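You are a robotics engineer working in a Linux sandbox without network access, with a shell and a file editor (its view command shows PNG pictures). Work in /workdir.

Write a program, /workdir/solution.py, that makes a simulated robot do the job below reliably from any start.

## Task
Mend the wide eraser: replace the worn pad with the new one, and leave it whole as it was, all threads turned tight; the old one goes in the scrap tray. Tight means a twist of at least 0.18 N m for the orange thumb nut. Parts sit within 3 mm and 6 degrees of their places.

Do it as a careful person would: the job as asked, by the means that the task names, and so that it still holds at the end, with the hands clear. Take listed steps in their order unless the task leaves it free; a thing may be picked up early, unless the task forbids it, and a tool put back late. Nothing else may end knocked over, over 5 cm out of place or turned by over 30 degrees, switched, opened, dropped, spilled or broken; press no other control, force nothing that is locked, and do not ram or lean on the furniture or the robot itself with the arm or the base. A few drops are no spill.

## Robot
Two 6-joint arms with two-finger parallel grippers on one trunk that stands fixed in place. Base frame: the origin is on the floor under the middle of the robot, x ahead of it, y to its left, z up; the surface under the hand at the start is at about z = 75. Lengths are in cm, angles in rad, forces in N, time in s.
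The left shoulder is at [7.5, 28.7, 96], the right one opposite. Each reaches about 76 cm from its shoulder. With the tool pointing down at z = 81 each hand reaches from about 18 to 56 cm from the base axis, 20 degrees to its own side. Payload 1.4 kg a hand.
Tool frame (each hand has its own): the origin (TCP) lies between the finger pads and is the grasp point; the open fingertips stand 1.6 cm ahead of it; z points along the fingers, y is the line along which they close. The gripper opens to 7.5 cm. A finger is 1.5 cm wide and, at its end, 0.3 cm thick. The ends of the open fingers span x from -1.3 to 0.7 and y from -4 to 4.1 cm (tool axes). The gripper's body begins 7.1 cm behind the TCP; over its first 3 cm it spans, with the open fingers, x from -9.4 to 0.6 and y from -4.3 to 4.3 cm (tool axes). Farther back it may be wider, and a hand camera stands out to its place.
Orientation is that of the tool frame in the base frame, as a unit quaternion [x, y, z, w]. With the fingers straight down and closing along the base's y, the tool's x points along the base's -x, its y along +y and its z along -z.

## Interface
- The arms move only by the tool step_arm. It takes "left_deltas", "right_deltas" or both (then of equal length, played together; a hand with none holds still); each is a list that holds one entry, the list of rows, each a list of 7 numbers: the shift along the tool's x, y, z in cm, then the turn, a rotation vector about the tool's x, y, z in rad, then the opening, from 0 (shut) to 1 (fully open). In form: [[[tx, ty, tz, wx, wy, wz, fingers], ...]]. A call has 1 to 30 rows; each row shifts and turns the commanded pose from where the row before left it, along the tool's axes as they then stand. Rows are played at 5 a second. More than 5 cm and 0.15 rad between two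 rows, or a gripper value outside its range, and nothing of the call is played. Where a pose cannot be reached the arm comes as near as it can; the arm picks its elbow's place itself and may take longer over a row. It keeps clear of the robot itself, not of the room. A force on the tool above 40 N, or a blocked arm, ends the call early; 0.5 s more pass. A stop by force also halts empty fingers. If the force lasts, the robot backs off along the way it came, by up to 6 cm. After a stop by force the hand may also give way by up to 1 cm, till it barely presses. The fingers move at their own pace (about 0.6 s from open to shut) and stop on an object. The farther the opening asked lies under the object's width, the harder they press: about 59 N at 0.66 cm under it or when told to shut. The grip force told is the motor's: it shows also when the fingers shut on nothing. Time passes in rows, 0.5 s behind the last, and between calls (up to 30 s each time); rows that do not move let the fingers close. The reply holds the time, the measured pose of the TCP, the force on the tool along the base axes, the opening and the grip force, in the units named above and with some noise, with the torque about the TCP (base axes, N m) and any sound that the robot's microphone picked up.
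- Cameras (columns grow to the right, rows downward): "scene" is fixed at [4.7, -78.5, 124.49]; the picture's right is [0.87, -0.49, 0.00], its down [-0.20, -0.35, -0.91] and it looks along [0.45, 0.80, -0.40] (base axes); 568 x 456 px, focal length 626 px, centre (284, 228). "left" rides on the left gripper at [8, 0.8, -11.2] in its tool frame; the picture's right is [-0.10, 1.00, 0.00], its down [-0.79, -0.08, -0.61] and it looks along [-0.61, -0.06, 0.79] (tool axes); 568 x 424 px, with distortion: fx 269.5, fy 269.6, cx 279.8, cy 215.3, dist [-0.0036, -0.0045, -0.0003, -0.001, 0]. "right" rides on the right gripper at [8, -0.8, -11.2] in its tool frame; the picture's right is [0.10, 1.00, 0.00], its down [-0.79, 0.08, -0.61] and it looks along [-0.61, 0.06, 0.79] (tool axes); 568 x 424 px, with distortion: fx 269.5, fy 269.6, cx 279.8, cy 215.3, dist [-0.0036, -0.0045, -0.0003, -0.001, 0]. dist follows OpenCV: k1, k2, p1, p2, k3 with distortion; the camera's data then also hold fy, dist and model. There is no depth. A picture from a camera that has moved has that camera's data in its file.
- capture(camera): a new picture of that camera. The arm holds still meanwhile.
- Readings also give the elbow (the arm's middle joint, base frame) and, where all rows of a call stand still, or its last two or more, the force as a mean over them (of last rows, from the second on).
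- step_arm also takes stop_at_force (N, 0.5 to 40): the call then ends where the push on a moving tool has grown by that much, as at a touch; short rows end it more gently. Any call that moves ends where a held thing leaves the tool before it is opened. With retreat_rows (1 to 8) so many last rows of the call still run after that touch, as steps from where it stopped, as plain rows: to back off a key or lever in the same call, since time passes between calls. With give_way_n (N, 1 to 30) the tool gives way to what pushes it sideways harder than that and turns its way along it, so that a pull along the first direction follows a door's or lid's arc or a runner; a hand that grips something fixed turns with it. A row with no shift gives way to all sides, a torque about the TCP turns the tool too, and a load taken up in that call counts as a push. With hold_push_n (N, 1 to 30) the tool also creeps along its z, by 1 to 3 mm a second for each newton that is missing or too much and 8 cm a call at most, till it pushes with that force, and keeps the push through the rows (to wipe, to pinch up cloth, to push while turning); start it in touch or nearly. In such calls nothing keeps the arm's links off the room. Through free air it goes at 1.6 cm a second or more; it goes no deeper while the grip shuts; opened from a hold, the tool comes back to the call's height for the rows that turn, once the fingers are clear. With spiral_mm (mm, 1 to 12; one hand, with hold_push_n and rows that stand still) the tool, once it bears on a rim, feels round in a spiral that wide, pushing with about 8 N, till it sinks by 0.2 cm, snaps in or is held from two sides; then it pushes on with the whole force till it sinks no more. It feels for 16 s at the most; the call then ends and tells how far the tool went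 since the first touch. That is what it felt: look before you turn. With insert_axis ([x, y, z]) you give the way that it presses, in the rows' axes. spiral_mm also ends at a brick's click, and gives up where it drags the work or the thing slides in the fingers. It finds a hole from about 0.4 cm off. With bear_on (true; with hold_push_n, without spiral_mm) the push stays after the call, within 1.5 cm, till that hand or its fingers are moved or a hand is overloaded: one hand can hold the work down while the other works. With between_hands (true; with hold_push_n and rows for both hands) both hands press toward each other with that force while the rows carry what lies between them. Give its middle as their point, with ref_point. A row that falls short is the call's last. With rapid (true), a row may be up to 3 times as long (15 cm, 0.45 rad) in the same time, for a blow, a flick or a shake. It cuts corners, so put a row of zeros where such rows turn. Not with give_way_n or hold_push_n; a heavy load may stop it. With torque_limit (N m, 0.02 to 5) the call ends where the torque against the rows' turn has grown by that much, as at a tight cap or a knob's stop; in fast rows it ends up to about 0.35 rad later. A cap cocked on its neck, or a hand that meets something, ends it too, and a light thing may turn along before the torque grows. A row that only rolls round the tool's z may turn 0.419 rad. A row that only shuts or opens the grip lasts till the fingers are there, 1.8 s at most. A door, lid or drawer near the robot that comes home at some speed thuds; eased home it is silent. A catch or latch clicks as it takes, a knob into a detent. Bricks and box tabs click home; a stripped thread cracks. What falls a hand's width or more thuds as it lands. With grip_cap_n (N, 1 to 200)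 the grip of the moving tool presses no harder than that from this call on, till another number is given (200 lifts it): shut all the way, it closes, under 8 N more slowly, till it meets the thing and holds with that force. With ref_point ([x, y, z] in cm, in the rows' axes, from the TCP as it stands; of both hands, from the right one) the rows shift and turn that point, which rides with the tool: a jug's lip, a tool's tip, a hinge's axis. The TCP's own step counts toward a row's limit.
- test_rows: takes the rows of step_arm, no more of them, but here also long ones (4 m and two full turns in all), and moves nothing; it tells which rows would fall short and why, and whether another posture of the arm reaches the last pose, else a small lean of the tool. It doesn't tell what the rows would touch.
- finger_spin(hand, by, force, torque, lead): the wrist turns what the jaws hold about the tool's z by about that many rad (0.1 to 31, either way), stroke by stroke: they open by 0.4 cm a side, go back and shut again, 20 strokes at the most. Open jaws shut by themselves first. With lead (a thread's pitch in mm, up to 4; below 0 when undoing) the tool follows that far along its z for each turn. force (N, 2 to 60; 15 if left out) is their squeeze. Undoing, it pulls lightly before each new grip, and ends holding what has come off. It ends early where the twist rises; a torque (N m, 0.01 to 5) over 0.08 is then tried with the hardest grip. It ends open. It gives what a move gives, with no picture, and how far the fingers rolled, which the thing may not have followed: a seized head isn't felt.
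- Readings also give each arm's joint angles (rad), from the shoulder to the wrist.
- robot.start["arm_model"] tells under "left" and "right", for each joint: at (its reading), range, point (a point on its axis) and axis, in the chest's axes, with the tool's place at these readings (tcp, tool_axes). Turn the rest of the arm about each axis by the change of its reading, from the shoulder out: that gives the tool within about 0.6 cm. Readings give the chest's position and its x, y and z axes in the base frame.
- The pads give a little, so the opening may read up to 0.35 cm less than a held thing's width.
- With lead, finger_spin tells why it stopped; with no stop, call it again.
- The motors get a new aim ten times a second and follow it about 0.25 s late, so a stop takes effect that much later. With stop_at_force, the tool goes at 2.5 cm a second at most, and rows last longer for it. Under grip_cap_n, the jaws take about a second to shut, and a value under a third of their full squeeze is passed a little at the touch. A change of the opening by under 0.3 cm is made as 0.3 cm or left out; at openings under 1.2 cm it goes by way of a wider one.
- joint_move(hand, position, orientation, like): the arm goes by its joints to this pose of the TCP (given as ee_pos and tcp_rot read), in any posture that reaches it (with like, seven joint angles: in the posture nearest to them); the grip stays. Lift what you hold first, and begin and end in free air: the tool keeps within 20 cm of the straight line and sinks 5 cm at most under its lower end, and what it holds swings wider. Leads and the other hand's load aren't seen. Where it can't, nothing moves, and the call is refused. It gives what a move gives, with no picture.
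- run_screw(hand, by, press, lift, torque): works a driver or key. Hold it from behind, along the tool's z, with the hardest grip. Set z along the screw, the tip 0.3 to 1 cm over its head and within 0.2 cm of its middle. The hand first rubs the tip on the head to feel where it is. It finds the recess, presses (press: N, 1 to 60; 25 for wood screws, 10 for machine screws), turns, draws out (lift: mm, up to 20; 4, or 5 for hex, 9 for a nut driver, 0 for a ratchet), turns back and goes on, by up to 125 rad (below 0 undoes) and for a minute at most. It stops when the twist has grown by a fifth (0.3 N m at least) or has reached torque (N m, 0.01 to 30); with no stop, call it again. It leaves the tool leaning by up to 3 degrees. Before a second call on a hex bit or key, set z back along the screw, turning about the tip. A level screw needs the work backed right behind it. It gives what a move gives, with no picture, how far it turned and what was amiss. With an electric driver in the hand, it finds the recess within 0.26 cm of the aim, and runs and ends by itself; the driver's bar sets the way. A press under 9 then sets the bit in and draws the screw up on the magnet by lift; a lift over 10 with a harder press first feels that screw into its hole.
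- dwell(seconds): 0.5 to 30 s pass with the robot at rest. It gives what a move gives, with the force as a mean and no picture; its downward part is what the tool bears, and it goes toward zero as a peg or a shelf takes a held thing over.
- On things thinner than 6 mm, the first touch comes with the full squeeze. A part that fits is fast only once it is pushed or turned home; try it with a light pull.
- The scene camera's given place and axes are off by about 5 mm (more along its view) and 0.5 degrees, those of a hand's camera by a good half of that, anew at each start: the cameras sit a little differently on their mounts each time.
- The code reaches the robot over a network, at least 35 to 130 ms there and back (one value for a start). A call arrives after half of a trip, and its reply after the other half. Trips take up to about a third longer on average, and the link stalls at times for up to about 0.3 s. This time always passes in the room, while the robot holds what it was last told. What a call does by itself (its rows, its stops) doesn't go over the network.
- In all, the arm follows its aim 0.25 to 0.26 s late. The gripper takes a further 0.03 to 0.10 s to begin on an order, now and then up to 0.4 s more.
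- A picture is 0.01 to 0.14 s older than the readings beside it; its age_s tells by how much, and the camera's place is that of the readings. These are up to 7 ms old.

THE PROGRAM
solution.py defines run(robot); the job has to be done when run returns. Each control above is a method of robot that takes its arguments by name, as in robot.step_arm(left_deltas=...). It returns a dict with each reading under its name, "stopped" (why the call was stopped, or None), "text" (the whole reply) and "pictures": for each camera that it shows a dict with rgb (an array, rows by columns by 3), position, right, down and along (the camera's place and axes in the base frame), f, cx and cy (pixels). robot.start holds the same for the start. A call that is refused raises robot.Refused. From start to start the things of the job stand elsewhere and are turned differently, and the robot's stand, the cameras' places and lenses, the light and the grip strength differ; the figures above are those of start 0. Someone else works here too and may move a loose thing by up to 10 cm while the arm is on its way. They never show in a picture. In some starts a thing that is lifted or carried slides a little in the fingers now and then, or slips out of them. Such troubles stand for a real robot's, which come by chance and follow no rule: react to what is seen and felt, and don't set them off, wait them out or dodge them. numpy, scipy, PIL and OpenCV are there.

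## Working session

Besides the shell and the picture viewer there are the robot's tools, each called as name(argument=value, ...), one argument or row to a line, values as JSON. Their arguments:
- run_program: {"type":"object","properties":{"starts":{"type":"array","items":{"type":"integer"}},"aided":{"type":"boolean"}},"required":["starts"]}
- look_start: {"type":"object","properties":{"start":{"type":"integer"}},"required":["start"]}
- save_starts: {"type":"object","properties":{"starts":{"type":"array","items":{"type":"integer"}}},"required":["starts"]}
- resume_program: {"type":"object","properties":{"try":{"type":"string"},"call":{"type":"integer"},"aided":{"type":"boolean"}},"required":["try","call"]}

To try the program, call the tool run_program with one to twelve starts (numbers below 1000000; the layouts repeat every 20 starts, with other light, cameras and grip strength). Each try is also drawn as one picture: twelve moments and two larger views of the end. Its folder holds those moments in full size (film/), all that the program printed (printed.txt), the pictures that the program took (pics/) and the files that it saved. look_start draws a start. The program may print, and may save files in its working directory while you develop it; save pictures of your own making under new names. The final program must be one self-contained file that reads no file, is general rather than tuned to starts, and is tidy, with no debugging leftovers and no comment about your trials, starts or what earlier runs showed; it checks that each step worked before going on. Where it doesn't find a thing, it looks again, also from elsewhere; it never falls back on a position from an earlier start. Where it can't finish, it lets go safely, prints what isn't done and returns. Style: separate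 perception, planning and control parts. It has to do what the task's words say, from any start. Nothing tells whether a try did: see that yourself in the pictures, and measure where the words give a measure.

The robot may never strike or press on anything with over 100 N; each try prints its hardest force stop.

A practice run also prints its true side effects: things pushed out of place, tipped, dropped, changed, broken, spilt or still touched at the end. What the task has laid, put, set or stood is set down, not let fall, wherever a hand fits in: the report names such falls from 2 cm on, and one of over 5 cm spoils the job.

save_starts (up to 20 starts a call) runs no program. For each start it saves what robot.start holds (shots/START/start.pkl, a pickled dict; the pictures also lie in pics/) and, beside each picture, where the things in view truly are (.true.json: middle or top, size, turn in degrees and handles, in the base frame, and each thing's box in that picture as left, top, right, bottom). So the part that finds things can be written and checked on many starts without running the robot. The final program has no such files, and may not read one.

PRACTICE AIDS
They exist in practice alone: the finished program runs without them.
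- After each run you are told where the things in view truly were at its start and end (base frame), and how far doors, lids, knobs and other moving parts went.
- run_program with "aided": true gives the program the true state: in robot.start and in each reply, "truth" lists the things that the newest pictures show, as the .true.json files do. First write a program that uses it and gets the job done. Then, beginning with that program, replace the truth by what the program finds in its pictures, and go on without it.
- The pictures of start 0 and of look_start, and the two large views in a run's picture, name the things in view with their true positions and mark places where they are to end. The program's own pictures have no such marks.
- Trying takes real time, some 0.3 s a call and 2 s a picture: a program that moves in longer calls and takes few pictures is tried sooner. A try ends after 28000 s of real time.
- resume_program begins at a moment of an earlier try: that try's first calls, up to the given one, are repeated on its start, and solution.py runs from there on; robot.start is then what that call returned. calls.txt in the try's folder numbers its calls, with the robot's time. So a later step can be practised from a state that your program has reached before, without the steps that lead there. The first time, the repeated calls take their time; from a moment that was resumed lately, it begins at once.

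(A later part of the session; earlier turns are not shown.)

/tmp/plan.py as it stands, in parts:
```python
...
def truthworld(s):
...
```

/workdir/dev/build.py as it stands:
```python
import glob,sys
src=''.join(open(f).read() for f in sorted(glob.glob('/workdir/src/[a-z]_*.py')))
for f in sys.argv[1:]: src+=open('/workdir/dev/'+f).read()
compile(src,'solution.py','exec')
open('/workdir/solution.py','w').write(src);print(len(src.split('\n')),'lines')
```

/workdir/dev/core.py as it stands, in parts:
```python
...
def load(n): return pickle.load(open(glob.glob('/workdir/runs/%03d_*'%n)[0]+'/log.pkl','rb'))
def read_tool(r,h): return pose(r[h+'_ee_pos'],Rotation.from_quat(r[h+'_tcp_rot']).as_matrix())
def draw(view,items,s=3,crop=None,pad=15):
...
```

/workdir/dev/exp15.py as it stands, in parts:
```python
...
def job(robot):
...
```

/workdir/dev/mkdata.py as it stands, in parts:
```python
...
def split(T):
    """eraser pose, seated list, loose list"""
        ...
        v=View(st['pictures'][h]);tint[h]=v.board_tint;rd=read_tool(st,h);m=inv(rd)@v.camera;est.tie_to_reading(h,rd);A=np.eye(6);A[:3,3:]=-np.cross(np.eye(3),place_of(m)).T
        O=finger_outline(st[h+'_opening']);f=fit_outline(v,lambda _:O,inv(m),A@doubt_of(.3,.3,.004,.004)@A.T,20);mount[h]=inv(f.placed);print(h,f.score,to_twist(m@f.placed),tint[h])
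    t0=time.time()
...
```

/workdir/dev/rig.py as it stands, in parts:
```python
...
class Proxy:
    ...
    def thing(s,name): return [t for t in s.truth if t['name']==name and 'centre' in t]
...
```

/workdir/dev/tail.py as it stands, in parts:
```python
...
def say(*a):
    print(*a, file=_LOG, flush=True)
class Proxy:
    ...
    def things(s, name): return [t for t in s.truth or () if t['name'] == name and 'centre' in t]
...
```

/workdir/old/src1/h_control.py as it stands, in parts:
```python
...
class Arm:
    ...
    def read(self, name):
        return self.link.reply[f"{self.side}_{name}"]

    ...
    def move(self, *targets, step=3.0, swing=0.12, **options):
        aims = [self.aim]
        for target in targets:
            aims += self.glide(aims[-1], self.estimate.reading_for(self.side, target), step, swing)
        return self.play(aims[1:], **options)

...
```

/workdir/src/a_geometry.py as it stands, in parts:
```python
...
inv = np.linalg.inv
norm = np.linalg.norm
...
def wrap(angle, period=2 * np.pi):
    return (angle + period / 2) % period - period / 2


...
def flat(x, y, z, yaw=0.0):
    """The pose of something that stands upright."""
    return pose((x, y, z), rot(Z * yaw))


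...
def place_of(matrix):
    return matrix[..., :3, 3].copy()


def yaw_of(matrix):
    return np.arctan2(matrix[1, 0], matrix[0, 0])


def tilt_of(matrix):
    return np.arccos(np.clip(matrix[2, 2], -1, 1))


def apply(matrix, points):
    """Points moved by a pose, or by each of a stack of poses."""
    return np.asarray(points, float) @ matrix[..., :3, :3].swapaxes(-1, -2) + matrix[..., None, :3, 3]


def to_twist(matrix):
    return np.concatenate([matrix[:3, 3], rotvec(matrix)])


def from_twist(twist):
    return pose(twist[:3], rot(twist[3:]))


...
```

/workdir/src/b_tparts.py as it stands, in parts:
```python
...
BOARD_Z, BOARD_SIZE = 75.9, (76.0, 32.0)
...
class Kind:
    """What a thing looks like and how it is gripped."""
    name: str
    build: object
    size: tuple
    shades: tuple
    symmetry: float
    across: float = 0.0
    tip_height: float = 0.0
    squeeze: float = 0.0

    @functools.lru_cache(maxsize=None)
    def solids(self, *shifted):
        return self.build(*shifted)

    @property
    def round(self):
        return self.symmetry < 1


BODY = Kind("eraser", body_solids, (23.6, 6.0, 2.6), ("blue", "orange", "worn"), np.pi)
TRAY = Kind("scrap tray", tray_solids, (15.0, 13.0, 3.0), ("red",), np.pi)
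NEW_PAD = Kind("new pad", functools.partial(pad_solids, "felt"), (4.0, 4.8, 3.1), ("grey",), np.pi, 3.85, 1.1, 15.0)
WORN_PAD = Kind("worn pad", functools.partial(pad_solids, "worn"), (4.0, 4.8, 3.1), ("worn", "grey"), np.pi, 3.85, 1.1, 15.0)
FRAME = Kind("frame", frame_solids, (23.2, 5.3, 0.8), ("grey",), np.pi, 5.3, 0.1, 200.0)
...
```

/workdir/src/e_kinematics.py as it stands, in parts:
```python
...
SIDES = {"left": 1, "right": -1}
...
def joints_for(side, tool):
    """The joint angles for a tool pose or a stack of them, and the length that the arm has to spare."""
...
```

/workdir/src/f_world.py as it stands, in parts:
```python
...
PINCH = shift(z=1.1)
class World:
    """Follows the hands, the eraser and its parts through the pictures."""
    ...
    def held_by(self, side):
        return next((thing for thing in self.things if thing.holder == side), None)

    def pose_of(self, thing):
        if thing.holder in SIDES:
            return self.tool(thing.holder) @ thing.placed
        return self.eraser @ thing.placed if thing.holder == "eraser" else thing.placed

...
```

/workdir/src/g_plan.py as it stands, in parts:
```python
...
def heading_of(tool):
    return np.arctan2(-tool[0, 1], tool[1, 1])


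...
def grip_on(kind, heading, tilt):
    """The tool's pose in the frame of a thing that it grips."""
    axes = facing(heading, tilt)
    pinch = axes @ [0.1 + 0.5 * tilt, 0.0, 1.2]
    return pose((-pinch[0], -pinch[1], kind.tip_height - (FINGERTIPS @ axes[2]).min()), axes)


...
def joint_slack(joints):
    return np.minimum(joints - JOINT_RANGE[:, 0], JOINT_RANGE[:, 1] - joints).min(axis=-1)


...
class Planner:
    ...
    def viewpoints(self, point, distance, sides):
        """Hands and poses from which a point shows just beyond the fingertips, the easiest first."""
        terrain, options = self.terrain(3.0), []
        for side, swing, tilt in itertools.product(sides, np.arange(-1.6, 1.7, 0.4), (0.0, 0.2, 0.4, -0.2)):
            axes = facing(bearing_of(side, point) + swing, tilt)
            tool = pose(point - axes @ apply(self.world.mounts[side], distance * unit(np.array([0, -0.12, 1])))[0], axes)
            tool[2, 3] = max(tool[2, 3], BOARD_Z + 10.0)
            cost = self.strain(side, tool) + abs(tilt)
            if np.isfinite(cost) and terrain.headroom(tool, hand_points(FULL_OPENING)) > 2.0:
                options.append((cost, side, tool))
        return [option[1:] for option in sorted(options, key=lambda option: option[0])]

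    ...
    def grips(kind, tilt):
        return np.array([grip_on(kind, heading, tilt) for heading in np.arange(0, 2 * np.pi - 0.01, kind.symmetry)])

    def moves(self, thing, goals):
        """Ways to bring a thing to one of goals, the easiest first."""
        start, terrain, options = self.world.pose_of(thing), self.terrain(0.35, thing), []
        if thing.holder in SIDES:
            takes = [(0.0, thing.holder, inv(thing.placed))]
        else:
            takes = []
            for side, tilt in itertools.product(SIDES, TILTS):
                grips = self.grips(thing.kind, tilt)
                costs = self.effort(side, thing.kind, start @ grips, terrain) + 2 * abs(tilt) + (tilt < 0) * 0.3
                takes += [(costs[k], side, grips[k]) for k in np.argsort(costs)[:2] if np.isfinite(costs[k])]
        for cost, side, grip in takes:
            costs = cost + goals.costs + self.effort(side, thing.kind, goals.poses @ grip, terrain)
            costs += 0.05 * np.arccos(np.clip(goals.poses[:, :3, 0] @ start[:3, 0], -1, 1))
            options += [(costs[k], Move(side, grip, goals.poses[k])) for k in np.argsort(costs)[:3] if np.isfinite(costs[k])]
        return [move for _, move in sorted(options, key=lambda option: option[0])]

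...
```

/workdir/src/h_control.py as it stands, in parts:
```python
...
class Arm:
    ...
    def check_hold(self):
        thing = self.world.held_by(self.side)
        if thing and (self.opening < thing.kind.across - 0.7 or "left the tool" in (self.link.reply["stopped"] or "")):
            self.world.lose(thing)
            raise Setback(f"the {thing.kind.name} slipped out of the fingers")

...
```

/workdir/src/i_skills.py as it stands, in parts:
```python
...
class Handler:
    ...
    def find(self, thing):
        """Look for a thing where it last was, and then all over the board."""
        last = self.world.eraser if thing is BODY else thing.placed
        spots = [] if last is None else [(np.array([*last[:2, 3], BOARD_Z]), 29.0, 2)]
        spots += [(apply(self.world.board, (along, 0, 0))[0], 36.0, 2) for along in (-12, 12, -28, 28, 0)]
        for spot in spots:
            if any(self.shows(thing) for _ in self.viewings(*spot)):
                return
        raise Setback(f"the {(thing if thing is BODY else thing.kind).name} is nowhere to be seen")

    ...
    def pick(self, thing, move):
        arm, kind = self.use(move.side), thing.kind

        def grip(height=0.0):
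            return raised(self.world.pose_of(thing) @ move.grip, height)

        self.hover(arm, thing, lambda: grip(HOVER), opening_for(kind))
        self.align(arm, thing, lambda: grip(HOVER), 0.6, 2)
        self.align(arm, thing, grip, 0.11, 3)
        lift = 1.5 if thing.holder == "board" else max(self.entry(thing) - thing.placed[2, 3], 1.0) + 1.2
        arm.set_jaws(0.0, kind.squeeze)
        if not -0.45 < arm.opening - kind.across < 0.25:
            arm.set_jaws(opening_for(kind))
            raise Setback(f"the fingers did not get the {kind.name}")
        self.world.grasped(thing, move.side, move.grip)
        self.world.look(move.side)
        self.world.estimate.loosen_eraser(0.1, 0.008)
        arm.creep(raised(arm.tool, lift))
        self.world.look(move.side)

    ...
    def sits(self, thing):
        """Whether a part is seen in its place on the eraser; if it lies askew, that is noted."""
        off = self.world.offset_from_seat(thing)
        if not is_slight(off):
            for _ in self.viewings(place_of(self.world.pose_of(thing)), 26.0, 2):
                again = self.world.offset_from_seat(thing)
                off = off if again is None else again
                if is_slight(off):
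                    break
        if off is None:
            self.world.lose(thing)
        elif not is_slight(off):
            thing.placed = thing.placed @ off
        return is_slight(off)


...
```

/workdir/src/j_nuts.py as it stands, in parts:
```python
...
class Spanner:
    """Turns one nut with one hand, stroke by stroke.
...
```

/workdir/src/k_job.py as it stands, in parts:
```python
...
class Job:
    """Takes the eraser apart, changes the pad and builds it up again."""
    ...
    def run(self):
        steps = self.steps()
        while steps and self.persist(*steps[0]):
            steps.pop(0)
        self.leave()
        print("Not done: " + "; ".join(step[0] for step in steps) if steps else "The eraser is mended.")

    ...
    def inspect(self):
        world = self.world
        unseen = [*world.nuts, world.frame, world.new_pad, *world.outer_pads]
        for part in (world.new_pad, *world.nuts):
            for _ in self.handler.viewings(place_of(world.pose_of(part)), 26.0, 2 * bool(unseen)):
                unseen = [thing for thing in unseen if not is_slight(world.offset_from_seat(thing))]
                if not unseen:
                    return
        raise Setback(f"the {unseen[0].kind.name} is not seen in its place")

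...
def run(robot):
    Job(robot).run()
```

View /workdir/v/a.png

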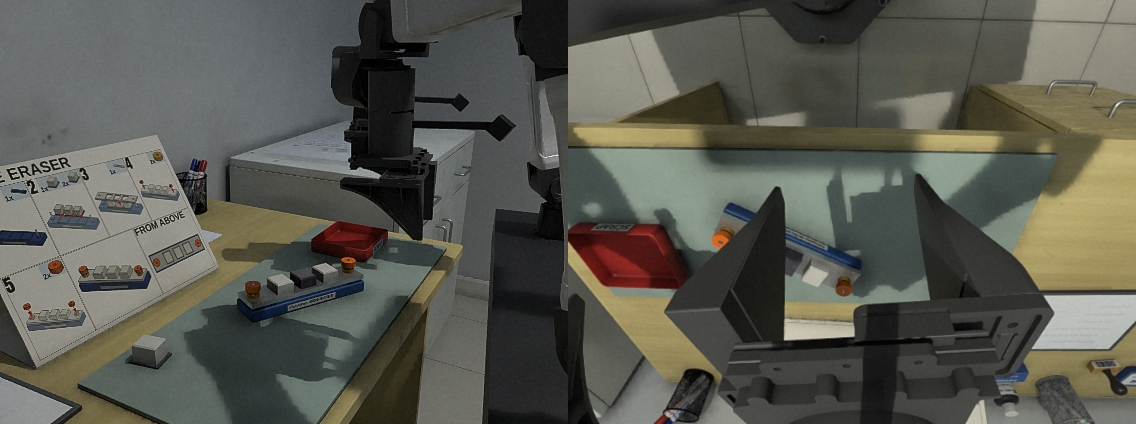

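```bash
cd /workdir; cat > dev/sub.py <<'E'
def sub(p,a,b):
    p='/workdir/src/'+p;s=open(p).read();assert s.count(a)==1,(p,a,s.count(a));open(p,'w').write(s.replace(a,b))
E
cd dev; ./py - <<'E'
from sub import sub
sub('g_plan.py','np.array([0, -0.12, 1])','np.array([0, -0.3, 1])')
sub('g_plan.py','"""Hands and poses from which a point shows just beyond the fingertips','"""Hands and poses from which a point shows clear of the fingers')
sub('i_skills.py','BOARD_Z]), 29.0, 2)]','BOARD_Z]), 24.0, 2)]')
sub('i_skills.py','[0], 36.0, 2)','[0], 32.0, 2)')
sub('i_skills.py','place_of(self.world.pose_of(thing)), 26.0, 2)','place_of(self.world.pose_of(thing)), 19.0, 2)')
sub('k_job.py','26.0, 2 * bool(unseen))','19.0, 2)')
sub('b_tparts.py','''    squeeze: float = 0.0
''','''    squeeze: float = 0.0
    crosswise: float = 0.0
''')
sub('b_tparts.py','''("grey",), np.pi, 3.85, 1.1, 15.0)''','''("grey",), np.pi, 3.85, 1.1, 15.0, 3.27)''')
sub('b_tparts.py','''("worn", "grey"), np.pi, 3.85, 1.1, 15.0)''','''("worn", "grey"), np.pi, 3.85, 1.1, 15.0, 3.27)''')
sub('b_tparts.py','''        return self.symmetry < 1
''','''        return self.symmetry < 1

    def width_in(self, grip):
        return self.crosswise if self.crosswise and abs(grip[0, 1]) > 0.7 else self.across
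''')
sub('g_plan.py','''        return np.array([grip_on(kind, heading, tilt) for heading in np.arange(0, 2 * np.pi - 0.01, kind.symmetry)])''','''        step = np.pi / 2 if kind.crosswise else kind.symmetry
        return np.array([grip_on(kind, heading, tilt) for heading in np.arange(0, 2 * np.pi - 0.01, step)])''')
sub('g_plan.py','''                takes += [(costs[k], side, grips[k]) for k in np.argsort(costs)[:2] if np.isfinite(costs[k])]''','''                costs += [0.4 * (thing.kind.width_in(grip) != thing.kind.across) for grip in grips]
                takes += [(costs[k], side, grips[k]) for k in np.argsort(costs)[:3] if np.isfinite(costs[k])]''')
sub('h_control.py','self.opening < thing.kind.across - 0.7','self.opening < 0.6 * thing.kind.across')
sub('i_skills.py','arm.opening - kind.across < 0.25','arm.opening - kind.width_in(move.grip) < 0.25')
E
cat > dry.py <<'E'
from plan import *
class Dry:
    class Refused(Exception): pass
    def __init__(s,start):
        s.start=start;s.T={h:read_tool(start,h) for h in SIDES};s.op={h:7.5 for h in SIDES};s.t=0;s.n=0;s.pics=0;s.job=None
    def reply(s):
        r=dict(stopped=None,text='',t=s.t)
        for h in SIDES: r[h+'_ee_pos']=place_of(s.T[h]);r[h+'_tcp_rot']=Rotation.from_matrix(s.T[h][:3,:3]).as_quat();r[h+'_opening']=s.op[h]
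        return r
    def step_arm(s,rapid=False,grip_cap_n=None,**k):
        (key,(rows,)),=k.items();h=key.split('_')[0];assert 1<=len(rows)<=30;s.n+=1;s.t+=.6+.2*len(rows)
        for r in rows:
            m=3 if rapid else 1;assert norm(r[:3])<=5*m and norm(r[3:6])<=.15*m and 0<=r[6]<=1,r
            s.T[h]=s.T[h]@from_twist(np.array(r[:6]));w=s.job.world
            q=joints_for(h,s.T[h]);assert joint_slack(q[0])>-.03 and q[1]>-.3,(h,q)
            near=[t for t in w.things if t.holder and t.kind.across and norm(place_of(w.pose_of(t))+Z*.5-place_of(s.T[h]@PINCH))<4.5]
            t=w.held_by(h) or min(near,key=lambda t:norm(place_of(w.pose_of(t))+Z*(t.kind.tip_height+.5)-place_of(s.T[h]@PINCH)),default=None)
            s.op[h]=max(7.5*r[6],t.kind.width_in(inv(w.pose_of(t))@s.T[h])-.1 if t else 0)
        return s.reply()
    def test_rows(s,**k):
        (key,(rows,)),=k.items();assert len(rows)<=30;a=np.array(rows);assert norm(a[:,:3],axis=1).sum()<400 and norm(a[:,3:6],axis=1).sum()<12.5;s.n+=1
        return dict(text='every row is in reach')
def look(w,c): w.eye=c;w.eraser_in_view=True;w.link.robot.pics+=1
World.look=look;World.follow=lambda w,t:True;World.map_board=lambda w:None;World.offset_from_seat=lambda w,t:np.eye(4)
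Spanner.tighten=lambda s,p,o=Spanner.tighten:(o(s,p),.3)[1]
_tp=Spanner.turn_pressed
def tp(s,a,b,p):
    _tp(s,a,b,p);s.acc=getattr(s,'acc',0)+a-b;return -(.1+max(0,s.acc-6)*.6)
Spanner.turn_pressed=tp
for n in map(int,sys.argv[1:]):
    w=truthworld(n);r=Dry(w.link.robot.start);t0=time.time();j=Job(r);r.job=j;w.link=j.world.link;j.world.__dict__.update(w.__dict__);j.run();print(n,'t %.0f calls %d pics %d cpu %.0f'%(r.t,r.n,r.pics,time.time()-t0),flush=True)
E
./py plan.py 9; (./py dry.py 0 1 2 3 4 5 6 7 8 9 > /tmp/a.txt 2>&1 &  ./py dry.py 10 11 12 13 14 15 16 17 18 19 > /tmp/b.txt 2>&1; wait); cat /tmp/a.txt /tmp/b.txt | cut -c1-200 | tail -50
```

```text
9 res1 [l 0.62 2.2] nL0.48 wR0.48 [r 0.00 4.0] nR0.00 wR0.00 fR0.17 oR0.17 relayL0.48 pR0.33 fR0.17 wR0.00 nR0.00 wR0.48 nL0.48 1s
The eraser is mended.
0 t 754 calls 360 pics 162 cpu 5
The eraser is mended.
1 t 723 calls 352 pics 160 cpu 6
The eraser is mended.
2 t 750 calls 358 pics 163 cpu 5
The eraser is mended.
3 t 753 calls 358 pics 160 cpu 6
The eraser is mended.
4 t 760 calls 360 pics 160 cpu 7
The eraser is mended.
5 t 736 calls 355 pics 161 cpu 6
The eraser is mended.
6 t 750 calls 360 pics 162 cpu 7
The eraser is mended.
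7 t 734 calls 356 pics 163 cpu 7
The eraser is mended.
8 t 763 calls 364 pics 164 cpu 6
The eraser is mended.
9 t 807 calls 399 pics 182 cpu 6
The eraser is mended.
10 t 764 calls 381 pics 175 cpu 5
The eraser is mended.
11 t 766 calls 375 pics 173 cpu 5
The eraser is mended.
12 t 759 calls 360 pics 162 cpu 5
The eraser is mended.
13 t 756 calls 359 pics 160 cpu 6
The eraser is mended.
14 t 739 calls 358 pics 162 cpu 7
The eraser is mended.
15 t 758 calls 359 pics 163 cpu 7
The eraser is mended.
16 t 746 calls 356 pics 163 cpu 6
The eraser is mended.
17 t 726 calls 354 pics 162 cpu 6
The eraser is mended.
18 t 779 calls 367 pics 163 cpu 7
The eraser is mended.
19 t 725 calls 352 pics 160 cpu 6
```

```bash
cd /workdir/dev; cat > full.py <<'E'
NAMES = {'nut': 'orange thumb nut', 'washer': 'thick brass washer', 'frame': 'pad frame', 'new pad': 'new pad', 'worn pad': 'worn pad', 'scrap tray': 'scrap tray'}
def truth_of(w, thing):
    r = w.link.robot; T = r.things(NAMES[thing.kind.name]) + (r.things('outer felt pad') if thing.kind is NEW_PAD else [])
    if not T or thing.placed is None: return None
    p = place_of(w.pose_of(thing)); t = min(T, key=lambda t: norm(np.array(t['centre'][:2]) - p[:2])); b = r.things('wide eraser body')
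    s = 'true %s yaw %s tilt %s z %.1f' % (t['centre'][:2], t['yaw'], t['tilt'], t['foot_top_z'][0] - BOARD_Z)
    if b:
        y = np.radians(b[0]['yaw']); y = yaw_of(w.eraser) + wrap(y - yaw_of(w.eraser), np.pi)
        s += ' rel %s' % apply(inv(flat(*b[0]['centre'][:2], 0, y)), t['centre'])[0, :2]
    return s
def where(w, thing):
    if thing.placed is None: return 'nowhere'
    P = w.pose_of(thing); rel = inv(w.eraser) @ P
    return '%s est %s rel %s yaw %.1f tilt %.1f %s' % (thing.holder, place_of(P)[:2], place_of(rel), np.degrees(yaw_of(rel)), np.degrees(tilt_of(rel)), truth_of(w, thing))
def traced(cls, name, before=None, after=None):
    f = getattr(cls, name)
    def g(s, *a, **k):
        if before: say(before(s, *a, **k))
        r = f(s, *a, **k)
        if after:
            m = after(s, r, *a, **k)
            if m: say(m)
        return r
    setattr(cls, name, g)
def mv(m): return '%s tilt %.2f hd %.2f goal %s' % (m.side, np.arccos(-m.grip[2, 2]), heading_of(m.goal @ m.grip), place_of(m.goal))
traced(Job, 'persist', lambda s, name, *a: '== #%d t%.0f %s' % (s.world.link.robot.n, s.world.link.robot.t, name))
traced(Handler, 'pick', lambda s, t, m: ' pick %s %s' % (t.kind.name, mv(m)), lambda s, r, t, m: ' picked o %.2f %s' % (s.arms[m.side].opening, where(s.world, t)))
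traced(Handler, 'put', None, lambda s, r, t, *a: ' put %s' % where(s.world, t))
traced(Handler, 'insert', None, lambda s, r, t, *a: ' inserted')
traced(Handler, 'find', lambda s, t: ' find %s' % (t if t is BODY else t.kind).name)
traced(World, 'follow', None, lambda s, r, t: '   follow %s %s %s | %s' % (t.kind.name, r, ' '.join(s._fits[-3:]), where(s, t)))
traced(World, 'offset_from_seat', None, lambda s, r, t: '   offset %s %s %s %s' % (t.kind.name, s._fits[-1], None if r is None else to_twist(r), truth_of(s, t)))
traced(World, 'study', None, lambda s, r, c, p: s.held_by(c) and '     held %s' % where(s, s.held_by(c)))
traced(Spanner, 'choose_sweep', None, lambda s, r, *a: ' %s %.2f %.2f..%.2f' % (s.sweep.side, s.sweep.tilt, s.sweep.low, s.sweep.high))
traced(Spanner, 'turn_pressed', None, lambda s, r, a, b, p: '   pressed %.2f->%.2f twist %.3f T %.2f F %.0f' % (a, b, r, s.world.link.read(s.arm.side, 'torque')[2], s.world.link.read(s.arm.side, 'wrist_force')[2]))
traced(Spanner, 'tighten', None, lambda s, r, p: ' TWIST %.3f' % r)
traced(Arm, 'creep', None, lambda s, r, e, *a: '   #%d crept miss %s F %s' % (s.link.robot.n, place_of(s.tool) - place_of(e), s.link.read(s.side, 'wrist_force')))
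_print = print
def print(*a, **k):
    _print(*a, **k)
    if 'file' not in k: say('!!', *a)
def run(robot):
    robot = Proxy(robot)
    try: Job(robot).run()
    except Exception: say(traceback.format_exc()); _print(traceback.format_exc()[-400:])
E
./py build.py tail.py full.py
```

```text
2097 lines
```

run_program(
  starts=[1,14,3,0,9,16],
  aided=true,
)

```text
start 1: the program ran to its end; ended at 609 s after 442 calls; force stops 0; side effects: none; picture: runs/016_start1/film.png
truly, at the start (base frame, cm): wide eraser body middle [28.6, -10.1, 78.8], turned -102.0 degrees; outer felt pad middle [29.6, -5.5, 79.6], turned -102.0 degrees; new pad middle [37.0, 8.2, 77.4], turned 112.0 degrees; outer felt pad middle [27.7, -14.7, 79.6], turned -102.0 degrees; pad frame middle [28.6, -10.1, 78.9], turned -102.0 degrees; thick brass washer middle [30.7, -0.3, 79.7], turned -102.0 degrees; thick brass washer middle [26.6, -19.9, 79.7], turned -102.0 degrees; orange thumb nut middle [30.7, -0.3, 80.8], turned -102.0 degrees; orange thumb nut middle [26.6, -19.9, 80.8], turned -102.0 degrees; worn pad middle [28.6, -10.1, 79.6], turned -102.0 degrees; scrap tray top [26.5, -37.0, 76.3], turned -132.0 degrees; scrap tray middle [26.5, -37.0, 77.4], turned -132.0 degrees; mending board middle [28.4, -17.1, 75.4], turned -125.0 degrees; eraser leaflet middle [63.8, -26.6, 88.3], turned -141.0 degrees; folded paper middle [50.0, -55.2, 75.1], its own corners [[47.0, -48.5, 75.0], [42.8, -54.3, 75.2], [52.7, -61.8, 75.2], [57.1, -55.6, 75.0]], 39% lying open
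truly, at the end (base frame, cm): wide eraser body middle [29.7, -10.4, 78.8], turned -105.0 degrees; outer felt pad middle [30.9, -5.9, 79.6], turned -105.0 degrees; new pad middle [37.0, 8.2, 77.4], turned 112.0 degrees; outer felt pad middle [28.5, -15.0, 79.6], turned -105.0 degrees; pad frame middle [37.8, -12.3, 76.3], turned -105.0 degrees; thick brass washer middle [22.6, -8.8, 76.3], turned -105.0 degrees; thick brass washer middle [44.5, -12.9, 76.3], turned -101.0 degrees; orange thumb nut middle [24.6, -2.6, 76.6], turned 154.0 degrees; orange thumb nut middle [32.8, -25.9, 76.6], turned 156.0 degrees; worn pad middle [22.9, -37.6, 77.8], turned 177.0 degrees; scrap tray top [26.5, -37.0, 76.3], turned -132.0 degrees; scrap tray middle [26.5, -37.0, 77.4], turned -132.0 degrees; mending board middle [28.4, -17.1, 75.4], turned -125.0 degrees; folded paper middle [50.0, -55.2, 75.1], its own corners [[47.0, -48.5, 75.0], [42.8, -54.3, 75.2], [52.7, -61.8, 75.2], [57.1, -55.6, 75.0]], 39% lying open
While trying to put the worn pad in the scrap tray: the scrap tray is not where it was.
While trying to put the worn pad in the scrap tray: the scrap tray is not where it was.
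While trying to put the worn pad in the scrap tray: the scrap tray is not where it was.
While trying to put the worn pad in the scrap tray: the scrap tray is not where it was.
While trying to put the worn pad in the scrap tray: the scrap tray is not where it was.
While trying to put the worn pad in the scrap tray: the scrap tray is not where it was.
While trying to put the worn pad in the scrap tray: the scrap tray is not where it was.
While trying to set down the worn pad: the right hand cannot reach where it should.
While trying to set down the worn pad: no hand can bring the worn pad to its place.
While trying to set down the worn pad: no hand can bring the worn pad to its place.
While trying to set down the worn pad: no hand can bring the worn pad to its place.
While trying to set down the worn pad: no hand can bring the worn pad to its place.
While trying to set down the worn pad: no hand can bring the worn pad to its place.
While trying to set down the worn pad: no hand can bring the worn pad to its place.
Not done: put the worn pad in the scrap tray; seat the new pad; check the outer pads; put on the frame; put on the second washer; put on the second nut; tighten the second nut; put on the first washer; put on the first nut; tighten the first nut; check the mended eraser

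start 14: the program ran to its end; ended at 790 s after 416 calls; force stops 0; side effects: none; picture: runs/016_start14/film.png
truly, at the start (base frame, cm): wide eraser body middle [29.2, 5.9, 78.8], turned -103.0 degrees; outer felt pad middle [30.3, 10.5, 79.6], turned -103.0 degrees; new pad middle [40.6, 24.7, 77.4], turned -81.0 degrees; outer felt pad middle [28.2, 1.3, 79.6], turned -103.0 degrees; pad frame middle [29.2, 5.9, 78.9], turned -103.0 degrees; thick brass washer middle [31.5, 15.6, 79.7], turned -103.0 degrees; thick brass washer middle [26.9, -3.8, 79.7], turned -103.0 degrees; orange thumb nut middle [31.5, 15.6, 80.8], turned -103.0 degrees; orange thumb nut middle [26.9, -3.8, 80.8], turned -103.0 degrees; worn pad middle [29.2, 5.9, 79.6], turned -103.0 degrees; scrap tray top [31.9, -23.2, 76.3], turned -99.0 degrees; scrap tray middle [31.9, -23.2, 77.4], turned -99.0 degrees; mending board middle [33.0, 3.9, 75.4], turned -99.0 degrees; eraser leaflet middle [64.5, 10.3, 88.3], turned -104.0 degrees
truly, at the end (base frame, cm): wide eraser body middle [29.6, 7.3, 78.8], turned -91.0 degrees; outer felt pad middle [29.6, 11.9, 79.6], turned -91.0 degrees; new pad middle [40.6, 24.7, 77.4], turned -81.0 degrees; outer felt pad middle [29.6, 2.5, 79.6], turned -91.0 degrees; pad frame middle [29.6, 7.2, 78.9], turned -91.0 degrees; thick brass washer middle [29.7, 17.2, 79.7], turned -91.0 degrees; thick brass washer middle [23.2, -7.7, 76.3], turned -97.0 degrees; orange thumb nut middle [29.7, 17.2, 81.4], turned 62.0 degrees; orange thumb nut middle [28.2, -10.4, 76.6], turned 149.0 degrees; worn pad middle [29.6, 7.2, 79.6], turned -90.0 degrees; scrap tray top [31.9, -23.2, 76.3], turned -99.0 degrees; scrap tray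 middle [31.9, -23.2, 77.4], turned -99.0 degrees; mending board middle [33.0, 3.9, 75.4], turned -99.0 degrees
While trying to undo the second nut: the nut has not risen.
While trying to undo the second nut: the nut has not risen.
While trying to undo the second nut: the nut has not risen.
While trying to undo the second nut: the nut has not risen.
While trying to undo the second nut: the nut has not risen.
While trying to undo the second nut: the nut has not risen.
While trying to undo the second nut: the nut has not risen.
Not done: undo the second nut; take off the second nut; take off the second washer; take off the frame; put the worn pad in the scrap tray; seat the new pad; check the outer pads; put on the frame; put on the second washer; put on the second nut; tighten the second nut; put on the first washer; put on the first nut; tighten the first nut; check the mended eraser

start 3: the program ran to its end; ended at 762 s after 500 calls; force stops 0; side effects: none; picture: runs/016_start3/film.png
truly, at the start (base frame, cm): wide eraser body middle [40.1, 4.0, 78.8], turned -111.0 degrees; outer felt pad middle [41.7, 8.4, 79.6], turned -111.0 degrees; new pad middle [44.2, 28.7, 77.4], turned 165.0 degrees; outer felt pad middle [38.4, -0.4, 79.6], turned -111.0 degrees; pad frame middle [40.1, 4.0, 78.9], turned -111.0 degrees; thick brass washer middle [43.6, 13.3, 79.7], turned -111.0 degrees; thick brass washer middle [36.5, -5.3, 79.7], turned -111.0 degrees; orange thumb nut middle [43.6, 13.3, 80.8], turned -111.0 degrees; orange thumb nut middle [36.5, -5.3, 80.8], turned -111.0 degrees; worn pad middle [40.1, 4.0, 79.6], turned -111.0 degrees; scrap tray top [35.9, -17.6, 76.3], turned 160.0 degrees; scrap tray middle [35.9, -17.6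, 77.4], turned 160.0 degrees; mending board middle [39.6, 1.1, 75.4], turned -103.0 degrees
truly, at the end (base frame, cm): wide eraser body middle [65.5, 7.7, 78.4], turned -28.0 degrees; outer felt pad middle [61.4, 9.9, 79.5], turned -28.0 degrees; new pad middle [65.5, 7.7, 79.3], turned 152.0 degrees; outer felt pad middle [69.6, 5.5, 79.1], turned -28.0 degrees; pad frame middle [65.4, 7.7, 78.5], turned -28.0 degrees; thick brass washer middle [56.7, 12.4, 79.8], turned -28.0 degrees; thick brass washer middle [26.2, -8.0, 76.3], turned -108.0 degrees; orange thumb nut middle [56.8, 12.5, 80.9], turned -161.0 degrees; orange thumb nut middle [46.1, -8.0, 76.6], turned 145.0 degrees; worn pad middle [35.9, -17.5, 77.8], turned -140.0 degrees; scrap tray top [35.9, -17.6, 76.3], turned 160.0 degrees; scrap tray middle [35.9, -17.6, 77.4], turned 160.0 degrees
While trying to tighten the second nut: the left hand was stopped: stopped in row 30 (left hand): the arm was blocked (hand on something outside); the commanded pose is now the measured one.
While trying to tighten the second nut: no hand can turn the nut.
While trying to tighten the second nut: no hand can turn the nut.
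While trying to tighten the second nut: no hand can turn the nut.
While trying to tighten the second nut: no hand can turn the nut.
While trying to tighten the second nut: no hand can turn the nut.
While trying to tighten the second nut: no hand can turn the nut.
Not done: tighten the second nut; put on the first washer; put on the first nut; tighten the first nut; check the mended eraser

start 0: the program ran to its end; ended at 989 s after 633 calls; force stops 0; side effects: none; picture: runs/016_start0/film.png
truly, at the start (base frame, cm): wide eraser body middle [48.4, -2.6, 78.8], turned -91.0 degrees; outer felt pad middle [48.5, 2.1, 79.6], turned -91.0 degrees; new pad middle [39.1, 27.4, 77.4], turned 36.0 degrees; outer felt pad middle [48.3, -7.3, 79.6], turned -91.0 degrees; pad frame middle [48.4, -2.6, 78.9], turned -91.0 degrees; thick brass washer middle [48.5, 7.4, 79.7], turned -91.0 degrees; thick brass washer middle [48.3, -12.6, 79.7], turned -91.0 degrees; orange thumb nut middle [48.5, 7.4, 80.8], turned -91.0 degrees; orange thumb nut middle [48.3, -12.6, 80.8], turned -91.0 degrees; worn pad middle [48.4, -2.6, 79.6], turned -91.0 degrees; scrap tray top [44.2, -29.8, 76.3], turned -85.0 degrees; mending board middle [39.0, -3.2, 75.4], turned -85.0 degrees; scrap tray middle [44.2, -29.8, 77.4], turned -85.0 degrees; eraser leaflet middle [66.3, 18.4, 88.3], turned -85.0 degrees
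truly, at the end (base frame, cm): wide eraser body middle [47.5, -4.0, 78.8], turned -82.0 degrees; outer felt pad middle [46.8, 0.7, 79.6], turned -82.0 degrees; new pad middle [32.1, -5.6, 78.2], turned -73.0 degrees; outer felt pad middle [48.2, -8.6, 79.6], turned -82.0 degrees; pad frame middle [31.3, -5.2, 76.3], turned -77.0 degrees; thick brass washer middle [40.6, 12.9, 76.3], turned -85.0 degrees; thick brass washer middle [29.1, -12.4, 76.3], turned -92.0 degrees; orange thumb nut middle [46.4, 12.9, 76.6], turned 143.0 degrees; orange thumb nut middle [35.4, -18.6, 76.6], turned -142.0 degrees; worn pad middle [44.4, -29.8, 77.8], turned -175.0 degrees; scrap tray top [44.2, -29.8, 76.3], turned -85.0 degrees; scrap tray middle [44.2, -29.8, 77.4], turned -85.0 degrees; small whiteboard middle [54.8, 55.7, 75.4], turned -82.0 degrees
While trying to put the worn pad in the scrap tray: the scrap tray is not where it was.
While trying to seat the new pad: the new pad did not go into its seat.
While trying to seat the new pad: the new pad is nowhere to be seen.
While trying to seat the new pad: the new pad is not where it was.
While trying to seat the new pad: the new pad is nowhere to be seen.
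While trying to seat the new pad: the new pad is nowhere to be seen.
While trying to seat the new pad: the new pad is nowhere to be seen.
While trying to seat the new pad: the new pad is nowhere to be seen.
Not done: seat the new pad; check the outer pads; put on the frame; put on the second washer; put on the second nut; tighten the second nut; put on the first washer; put on the first nut; tighten the first nut; check the mended eraser

start 9: the program ran to its end; ended at 564 s after 374 calls; force stops 0; side effects: none; picture: runs/016_start9/film.png
truly, at the start (base frame, cm): wide eraser body middle [47.2, -6.1, 78.8], turned -128.0 degrees; outer felt pad middle [50.1, -2.4, 79.6], turned -128.0 degrees; new pad middle [61.8, 19.7, 77.4], turned -87.0 degrees; outer felt pad middle [44.3, -9.8, 79.6], turned -128.0 degrees; pad frame middle [47.2, -6.1, 78.9], turned -128.0 degrees; thick brass washer middle [53.4, 1.8, 79.7], turned -128.0 degrees; thick brass washer middle [41.1, -14.0, 79.7], turned -128.0 degrees; orange thumb nut middle [53.4, 1.8, 80.8], turned -128.0 degrees; orange thumb nut middle [41.1, -14.0, 80.8], turned -128.0 degrees; worn pad middle [47.2, -6.1, 79.6], turned -128.0 degrees; scrap tray top [45.7, -34.3, 76.3], turned -98.0 degrees; scrap tray middle [45.7, -34.3, 77.4], turned -98.0 degrees; mending board middle [46.7, -7.2, 75.4], turned -98.0 degrees
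truly, at the end (base frame, cm): wide eraser body middle [48.1, -5.8, 78.8], turned -119.0 degrees; outer felt pad middle [50.4, -1.7, 79.6], turned -119.0 degrees; new pad middle [61.8, 19.7, 77.4], turned -87.0 degrees; outer felt pad middle [45.8, -9.9, 79.6], turned -119.0 degrees; pad frame middle [40.2, -3.6, 76.3], turned -119.0 degrees; thick brass washer middle [51.5, 13.0, 76.3], turned -118.0 degrees; thick brass washer middle [47.3, -20.7, 76.3], turned -121.0 degrees; orange thumb nut middle [55.1, 8.9, 76.6], turned 139.0 degrees; orange thumb nut middle [41.6, -21.1, 76.6], turned 126.0 degrees; worn pad middle [33.1, -35.7, 77.4], turned 158.0 degrees; scrap tray top [45.8, -34.3, 76.3], turned -98.0 degrees; scrap tray middle [45.8, -34.3, 77.4], turned -98.0 degrees
While trying to put the worn pad in the scrap tray: the scrap tray is not where it was.
While trying to put the worn pad in the scrap tray: the scrap tray is not where it was.
While trying to put the worn pad in the scrap tray: the scrap tray is not where it was.
While trying to put the worn pad in the scrap tray: the scrap tray is not where it was.
While trying to put the worn pad in the scrap tray: the scrap tray is not where it was.
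While trying to put the worn pad in the scrap tray: the scrap tray is not where it was.
While trying to put the worn pad in the scrap tray: the scrap tray is not where it was.
Not done: put the worn pad in the scrap tray; seat the new pad; check the outer pads; put on the frame; put on the second washer; put on the second nut; tighten the second nut; put on the first washer; put on the first nut; tighten the first nut; check the mended eraser

start 16: the program ran to its end; ended at 35 s after 138 calls; force stops 0; side effects: none; picture: runs/016_start16/film.png
truly, at the start (base frame, cm): wide eraser body middle [27.9, 20.2, 78.8], turned -39.0 degrees; outer felt pad middle [24.3, 23.1, 79.6], turned -39.0 degrees; new pad middle [32.5, 41.1, 77.4], turned 69.0 degrees; outer felt pad middle [31.6, 17.2, 79.6], turned -39.0 degrees; pad frame middle [27.9, 20.2, 78.9], turned -39.0 degrees; thick brass washer middle [20.1, 26.5, 79.7], turned -39.0 degrees; thick brass washer middle [35.7, 13.9, 79.7], turned -39.0 degrees; orange thumb nut middle [20.1, 26.5, 80.8], turned -39.0 degrees; orange thumb nut middle [35.7, 13.9, 80.8], turned -39.0 degrees; worn pad middle [27.9, 20.2, 79.6], turned -39.0 degrees; scrap tray top [38.8, 1.0, 76.3], turned 13.0 degrees; mending board middle [31.2, 10.8, 75.4], turned -78.0 degrees; scrap tray middle [38.8, 1.0, 77.4], turned 13.0 degrees; eraser leaflet middle [57.9, 23.9, 88.3], turned -76.0 degrees
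truly, at the end (base frame, cm): wide eraser body middle [27.9, 20.2, 78.8], turned -39.0 degrees; outer felt pad middle [24.3, 23.1, 79.6], turned -39.0 degrees; new pad middle [32.5, 41.1, 77.4], turned 69.0 degrees; pad frame middle [27.9, 20.2, 78.9], turned -39.0 degrees; thick brass washer middle [20.1, 26.5, 79.7], turned -39.0 degrees; orange thumb nut middle [20.1, 26.5, 80.8], turned -39.0 degrees; worn pad middle [27.9, 20.2, 79.6], turned -39.0 degrees; mending board middle [31.2, 10.8, 75.4], turned -78.0 degrees; small whiteboard middle [38.6, 67.8, 75.4], turned -75.0 degrees; eraser leaflet middle [57.9, 23.9, 88.3], turned -76.0 degrees
While trying to undo the first nut: no hand can turn the nut.
While trying to undo the first nut: no hand can turn the nut.
While trying to undo the first nut: no hand can turn the nut.
While trying to undo the first nut: no hand can turn the nut.
While trying to undo the first nut: no hand can turn the nut.
While trying to undo the first nut: no hand can turn the nut.
While trying to undo the first nut: no hand can turn the nut.
Not done: undo the first nut; take off the first nut; take off the first washer; undo the second nut; take off the second nut; take off the second washer; take off the frame; put the worn pad in the scrap tray; seat the new pad; check the outer pads; put on the frame; put on the second washer; put on the second nut; tighten the second nut; put on the first washer; put on the first nut; tighten the first nut; check the mended eraser
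```

```bash
cd /workdir/runs; grep -n "==" 016_start3/log.txt | cut -c1-100; sed -n '/tighten the second nut/,$p' 016_start3/log.txt | head -90 | cut -c1-190
```

```text
1:== #0 t0 find the eraser, the new pad and the tray
15:== #11 t18 undo the first nut
44:== #78 t142 take off the first nut
62:== #98 t167 take off the first washer
79:== #116 t189 undo the second nut
103:== #174 t313 take off the second nut
121:== #194 t339 take off the second washer
137:== #210 t358 take off the frame
155:== #230 t385 put the worn pad in the scrap tray
172:== #247 t416 seat the new pad
204:== #277 t454 check the outer pads
207:== #277 t454 put on the frame
238:== #305 t488 put on the second washer
271:== #335 t522 put on the second nut
326:== #383 t571 tighten the second nut
412:== #499 t758 take the left hand away
414:== #500 t762 take the right hand away
== #383 t571 tighten the second nut
 left 0.00 -2.41..1.59
  #387 t575 look left True E 40.51 4.22 75.4 true ([40.6, 4.3], -105.0) 0.80/318 cpu 0.1
  #389 t579 look left True E 40.51 4.25 75.4 true ([40.6, 4.3], -105.0) 0.65/564 cpu 0.1
  #391 t583 look left True E 40.52 4.27 75.4 true ([40.6, 4.3], -105.0) 0.64/421 cpu 0.1
 left 0.00 -2.41..1.59
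  #396 t592 look left True E 40.53 4.27 75.4 true ([40.6, 4.3], -105.0) 0.66/252 cpu 0.0
  #398 t594 look left True E 40.53 4.27 75.4 true ([40.6, 4.3], -105.0) 0.60/249 cpu 0.1
  #400 t596 look left True E 40.53 4.27 75.4 true ([40.6, 4.3], -105.0) 0.62/247 cpu 0.1
  #403 t604 look left True E 40.53 4.27 75.1 true ([40.6, 4.3], -105.0) 0.68/244 cpu 0.1
  #406 t612 look left True E 40.54 4.28 74.8 true ([40.6, 4.3], -105.0) 0.65/248 cpu 0.1
  #409 t620 look left True E 40.58 4.23 75.1 true ([40.6, 4.3], -105.0) 0.66/244 cpu 0.1
  #412 t627 look left True E 40.59 4.31 75.0 true ([40.6, 4.3], -105.0) 0.64/244 cpu 0.1
  #415 t635 look left True E 40.54 4.11 74.7 true ([40.6, 4.2], -105.0) 0.64/241 cpu 0.1
  #418 t643 look left True E 40.50 4.11 74.6 true ([40.6, 4.2], -105.0) 0.67/246 cpu 0.1
  #421 t651 look left True E 40.48 4.12 74.7 true ([40.6, 4.2], -105.0) 0.66/246 cpu 0.1
  #424 t659 look left True E 40.56 4.11 74.3 true ([40.6, 4.2], -105.0) 0.68/248 cpu 0.1
   pressed 1.59->1.37 twist 0.076 T 0.07 F 18
   pressed 1.37->1.15 twist 0.154 T 0.02 F 17
   pressed 1.15->0.93 twist 0.095 T 0.05 F 17
   pressed 0.93->0.71 twist 0.129 T 0.09 F 17
   pressed 0.71->0.49 twist 0.133 T 0.05 F 18
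   pressed 0.49->0.27 twist 0.104 T 0.08 F 17
   pressed 0.27->0.05 twist 0.117 T 0.03 F 18
   pressed 0.05->-0.17 twist 0.094 T 0.08 F 18
   pressed -0.17->-0.39 twist 0.105 T 0.00 F 18
   pressed -0.39->-0.61 twist 0.104 T 0.03 F 20
   pressed -0.61->-0.83 twist 0.114 T 0.06 F 19
   pressed -0.83->-1.05 twist 0.122 T 0.02 F 19
   pressed -1.05->-1.27 twist 0.104 T 0.04 F 17
   pressed -1.27->-1.49 twist 0.074 T 0.06 F 19
   pressed -1.49->-1.71 twist 0.059 T 0.04 F 18
   pressed -1.71->-1.93 twist 0.101 T 0.02 F 20
   pressed -1.93->-2.15 twist 0.033 T -0.01 F 18
   pressed -2.15->-2.37 twist 0.091 T -0.01 F 20
   pressed -2.37->-2.41 twist 0.080 T 0.04 F 18
  #448 t687 look left True E 40.54 4.21 74.7 true ([40.6, 4.2], -105.0) 0.73/254 cpu 0.1
   pressed 1.59->1.37 twist 0.148 T 0.08 F 18
   pressed 1.37->1.15 twist 0.178 T 0.03 F 18
   pressed 1.15->0.93 twist 0.177 T 0.06 F 18
   pressed 0.93->0.71 twist 0.159 T 0.04 F 18
   pressed 0.71->0.49 twist 0.188 T 0.02 F 20
   pressed 0.49->0.27 twist 0.167 T 0.05 F 19
   pressed 0.27->0.05 twist 0.114 T 0.09 F 19
   pressed 0.05->-0.17 twist 0.123 T 0.07 F 18
   pressed -0.17->-0.39 twist 0.145 T 0.04 F 21
   pressed -0.39->-0.61 twist 0.146 T 0.09 F 19
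   pressed -0.61->-0.83 twist 0.241 T 0.12 F 20
   pressed -0.83->-1.05 twist 0.299 T 0.22 F 20
   pressed -1.05->-1.27 twist 0.402 T 0.35 F 19
   pressed -1.27->-1.49 twist 0.557 T 0.42 F 19
   pressed -1.49->-1.71 twist 0.480 T 0.36 F 20
   pressed -1.71->-1.93 twist 0.472 T 0.35 F 20
   pressed -1.93->-2.15 twist 0.483 T 0.50 F 20
   pressed -2.15->-2.37 twist 0.524 T 0.40 F 17
   pressed -2.37->-2.41 twist 0.513 T 0.29 F 19
  #472 t716 look left True E 33.65 10.54 23.5 true ([33.8, 10.6], -157.0) 0.34/266 0.34/268 0.26/405 0.48/347 0.21/513 cpu 2.4
  #474 t720 look left True E 33.73 10.57 23.4 true ([33.8, 10.6], -157.0) 0.70/343 cpu 0.1
   pressed 1.59->1.37 twist 0.519 T 0.34 F 18
   pressed 1.37->1.15 twist 0.503 T 0.48 F 17
   pressed 1.15->0.93 twist 0.462 T 0.47 F 18
   pressed 0.93->0.71 twist 0.524 T 0.42 F 18
   pressed 0.71->0.49 twist 0.524 T 0.43 F 18
   pressed 0.49->0.27 twist 0.485 T 0.45 F 18
   pressed 0.27->0.05 twist 0.454 T 0.40 F 18
   pressed 0.05->-0.17 twist 0.438 T 0.43 F 17
   pressed -0.17->-0.39 twist 0.511 T 0.39 F 16
   pressed -0.39->-0.61 twist 0.466 T 0.37 F 18
   pressed -0.61->-0.83 twist 0.386 T 0.31 F 16
   pressed -0.83->-1.05 twist 0.398 T 0.36 F 17
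   pressed -1.05->-1.27 twist 0.407 T 0.31 F 17
   pressed -1.27->-1.49 twist 0.313 T 0.31 F 18
   pressed -1.49->-1.71 twist 0.358 T 0.35 F 17
   pressed -1.71->-1.93 twist 0.464 T 0.36 F 19
   pressed -1.93->-2.15 twist 0.349 T 0.39 F 20
   pressed -2.15->-2.37 twist 0.299 T 0.40 F 19
   pressed -2.37->-2.41 twist 0.324 T 0.33 F 19
  #498 t748 look left True E 54.80 11.05 -24.2 true ([54.8, 10.9], -25.0) 0.02/338 0.03/329 0.40/261 0.62/235 0.38/309 cpu 2.4
  #499 step_arm: stops so far: 1 | stopped in row 30 (left hand): the arm was blocked (hand on something outside); the commanded pose is now the measured one
!! While trying to tighten the second nut: the left hand was stopped: stopped in row 30 (left hand): the arm was blocked (hand on something outside); the commanded pose is now the measured o
!! While trying to tighten the second nut: no hand can turn the nut.
!! While trying to tighten the second nut: no hand can turn the nut.
!! While trying to tighten the second nut: no hand can turn the nut.
!! While trying to tighten the second nut: no hand can turn the nut.
!! While trying to tighten the second nut: no hand can turn the nut.
!! While trying to tighten the second nut: no hand can turn the nut.
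== #499 t758 take the left hand away
  #500 step_arm: stops so far: 1
== #500 t762 take the right hand away
!! Not done: tighten the second nut; put on the first washer; put on the first nut; tighten the first nut; check the mended eraser
```

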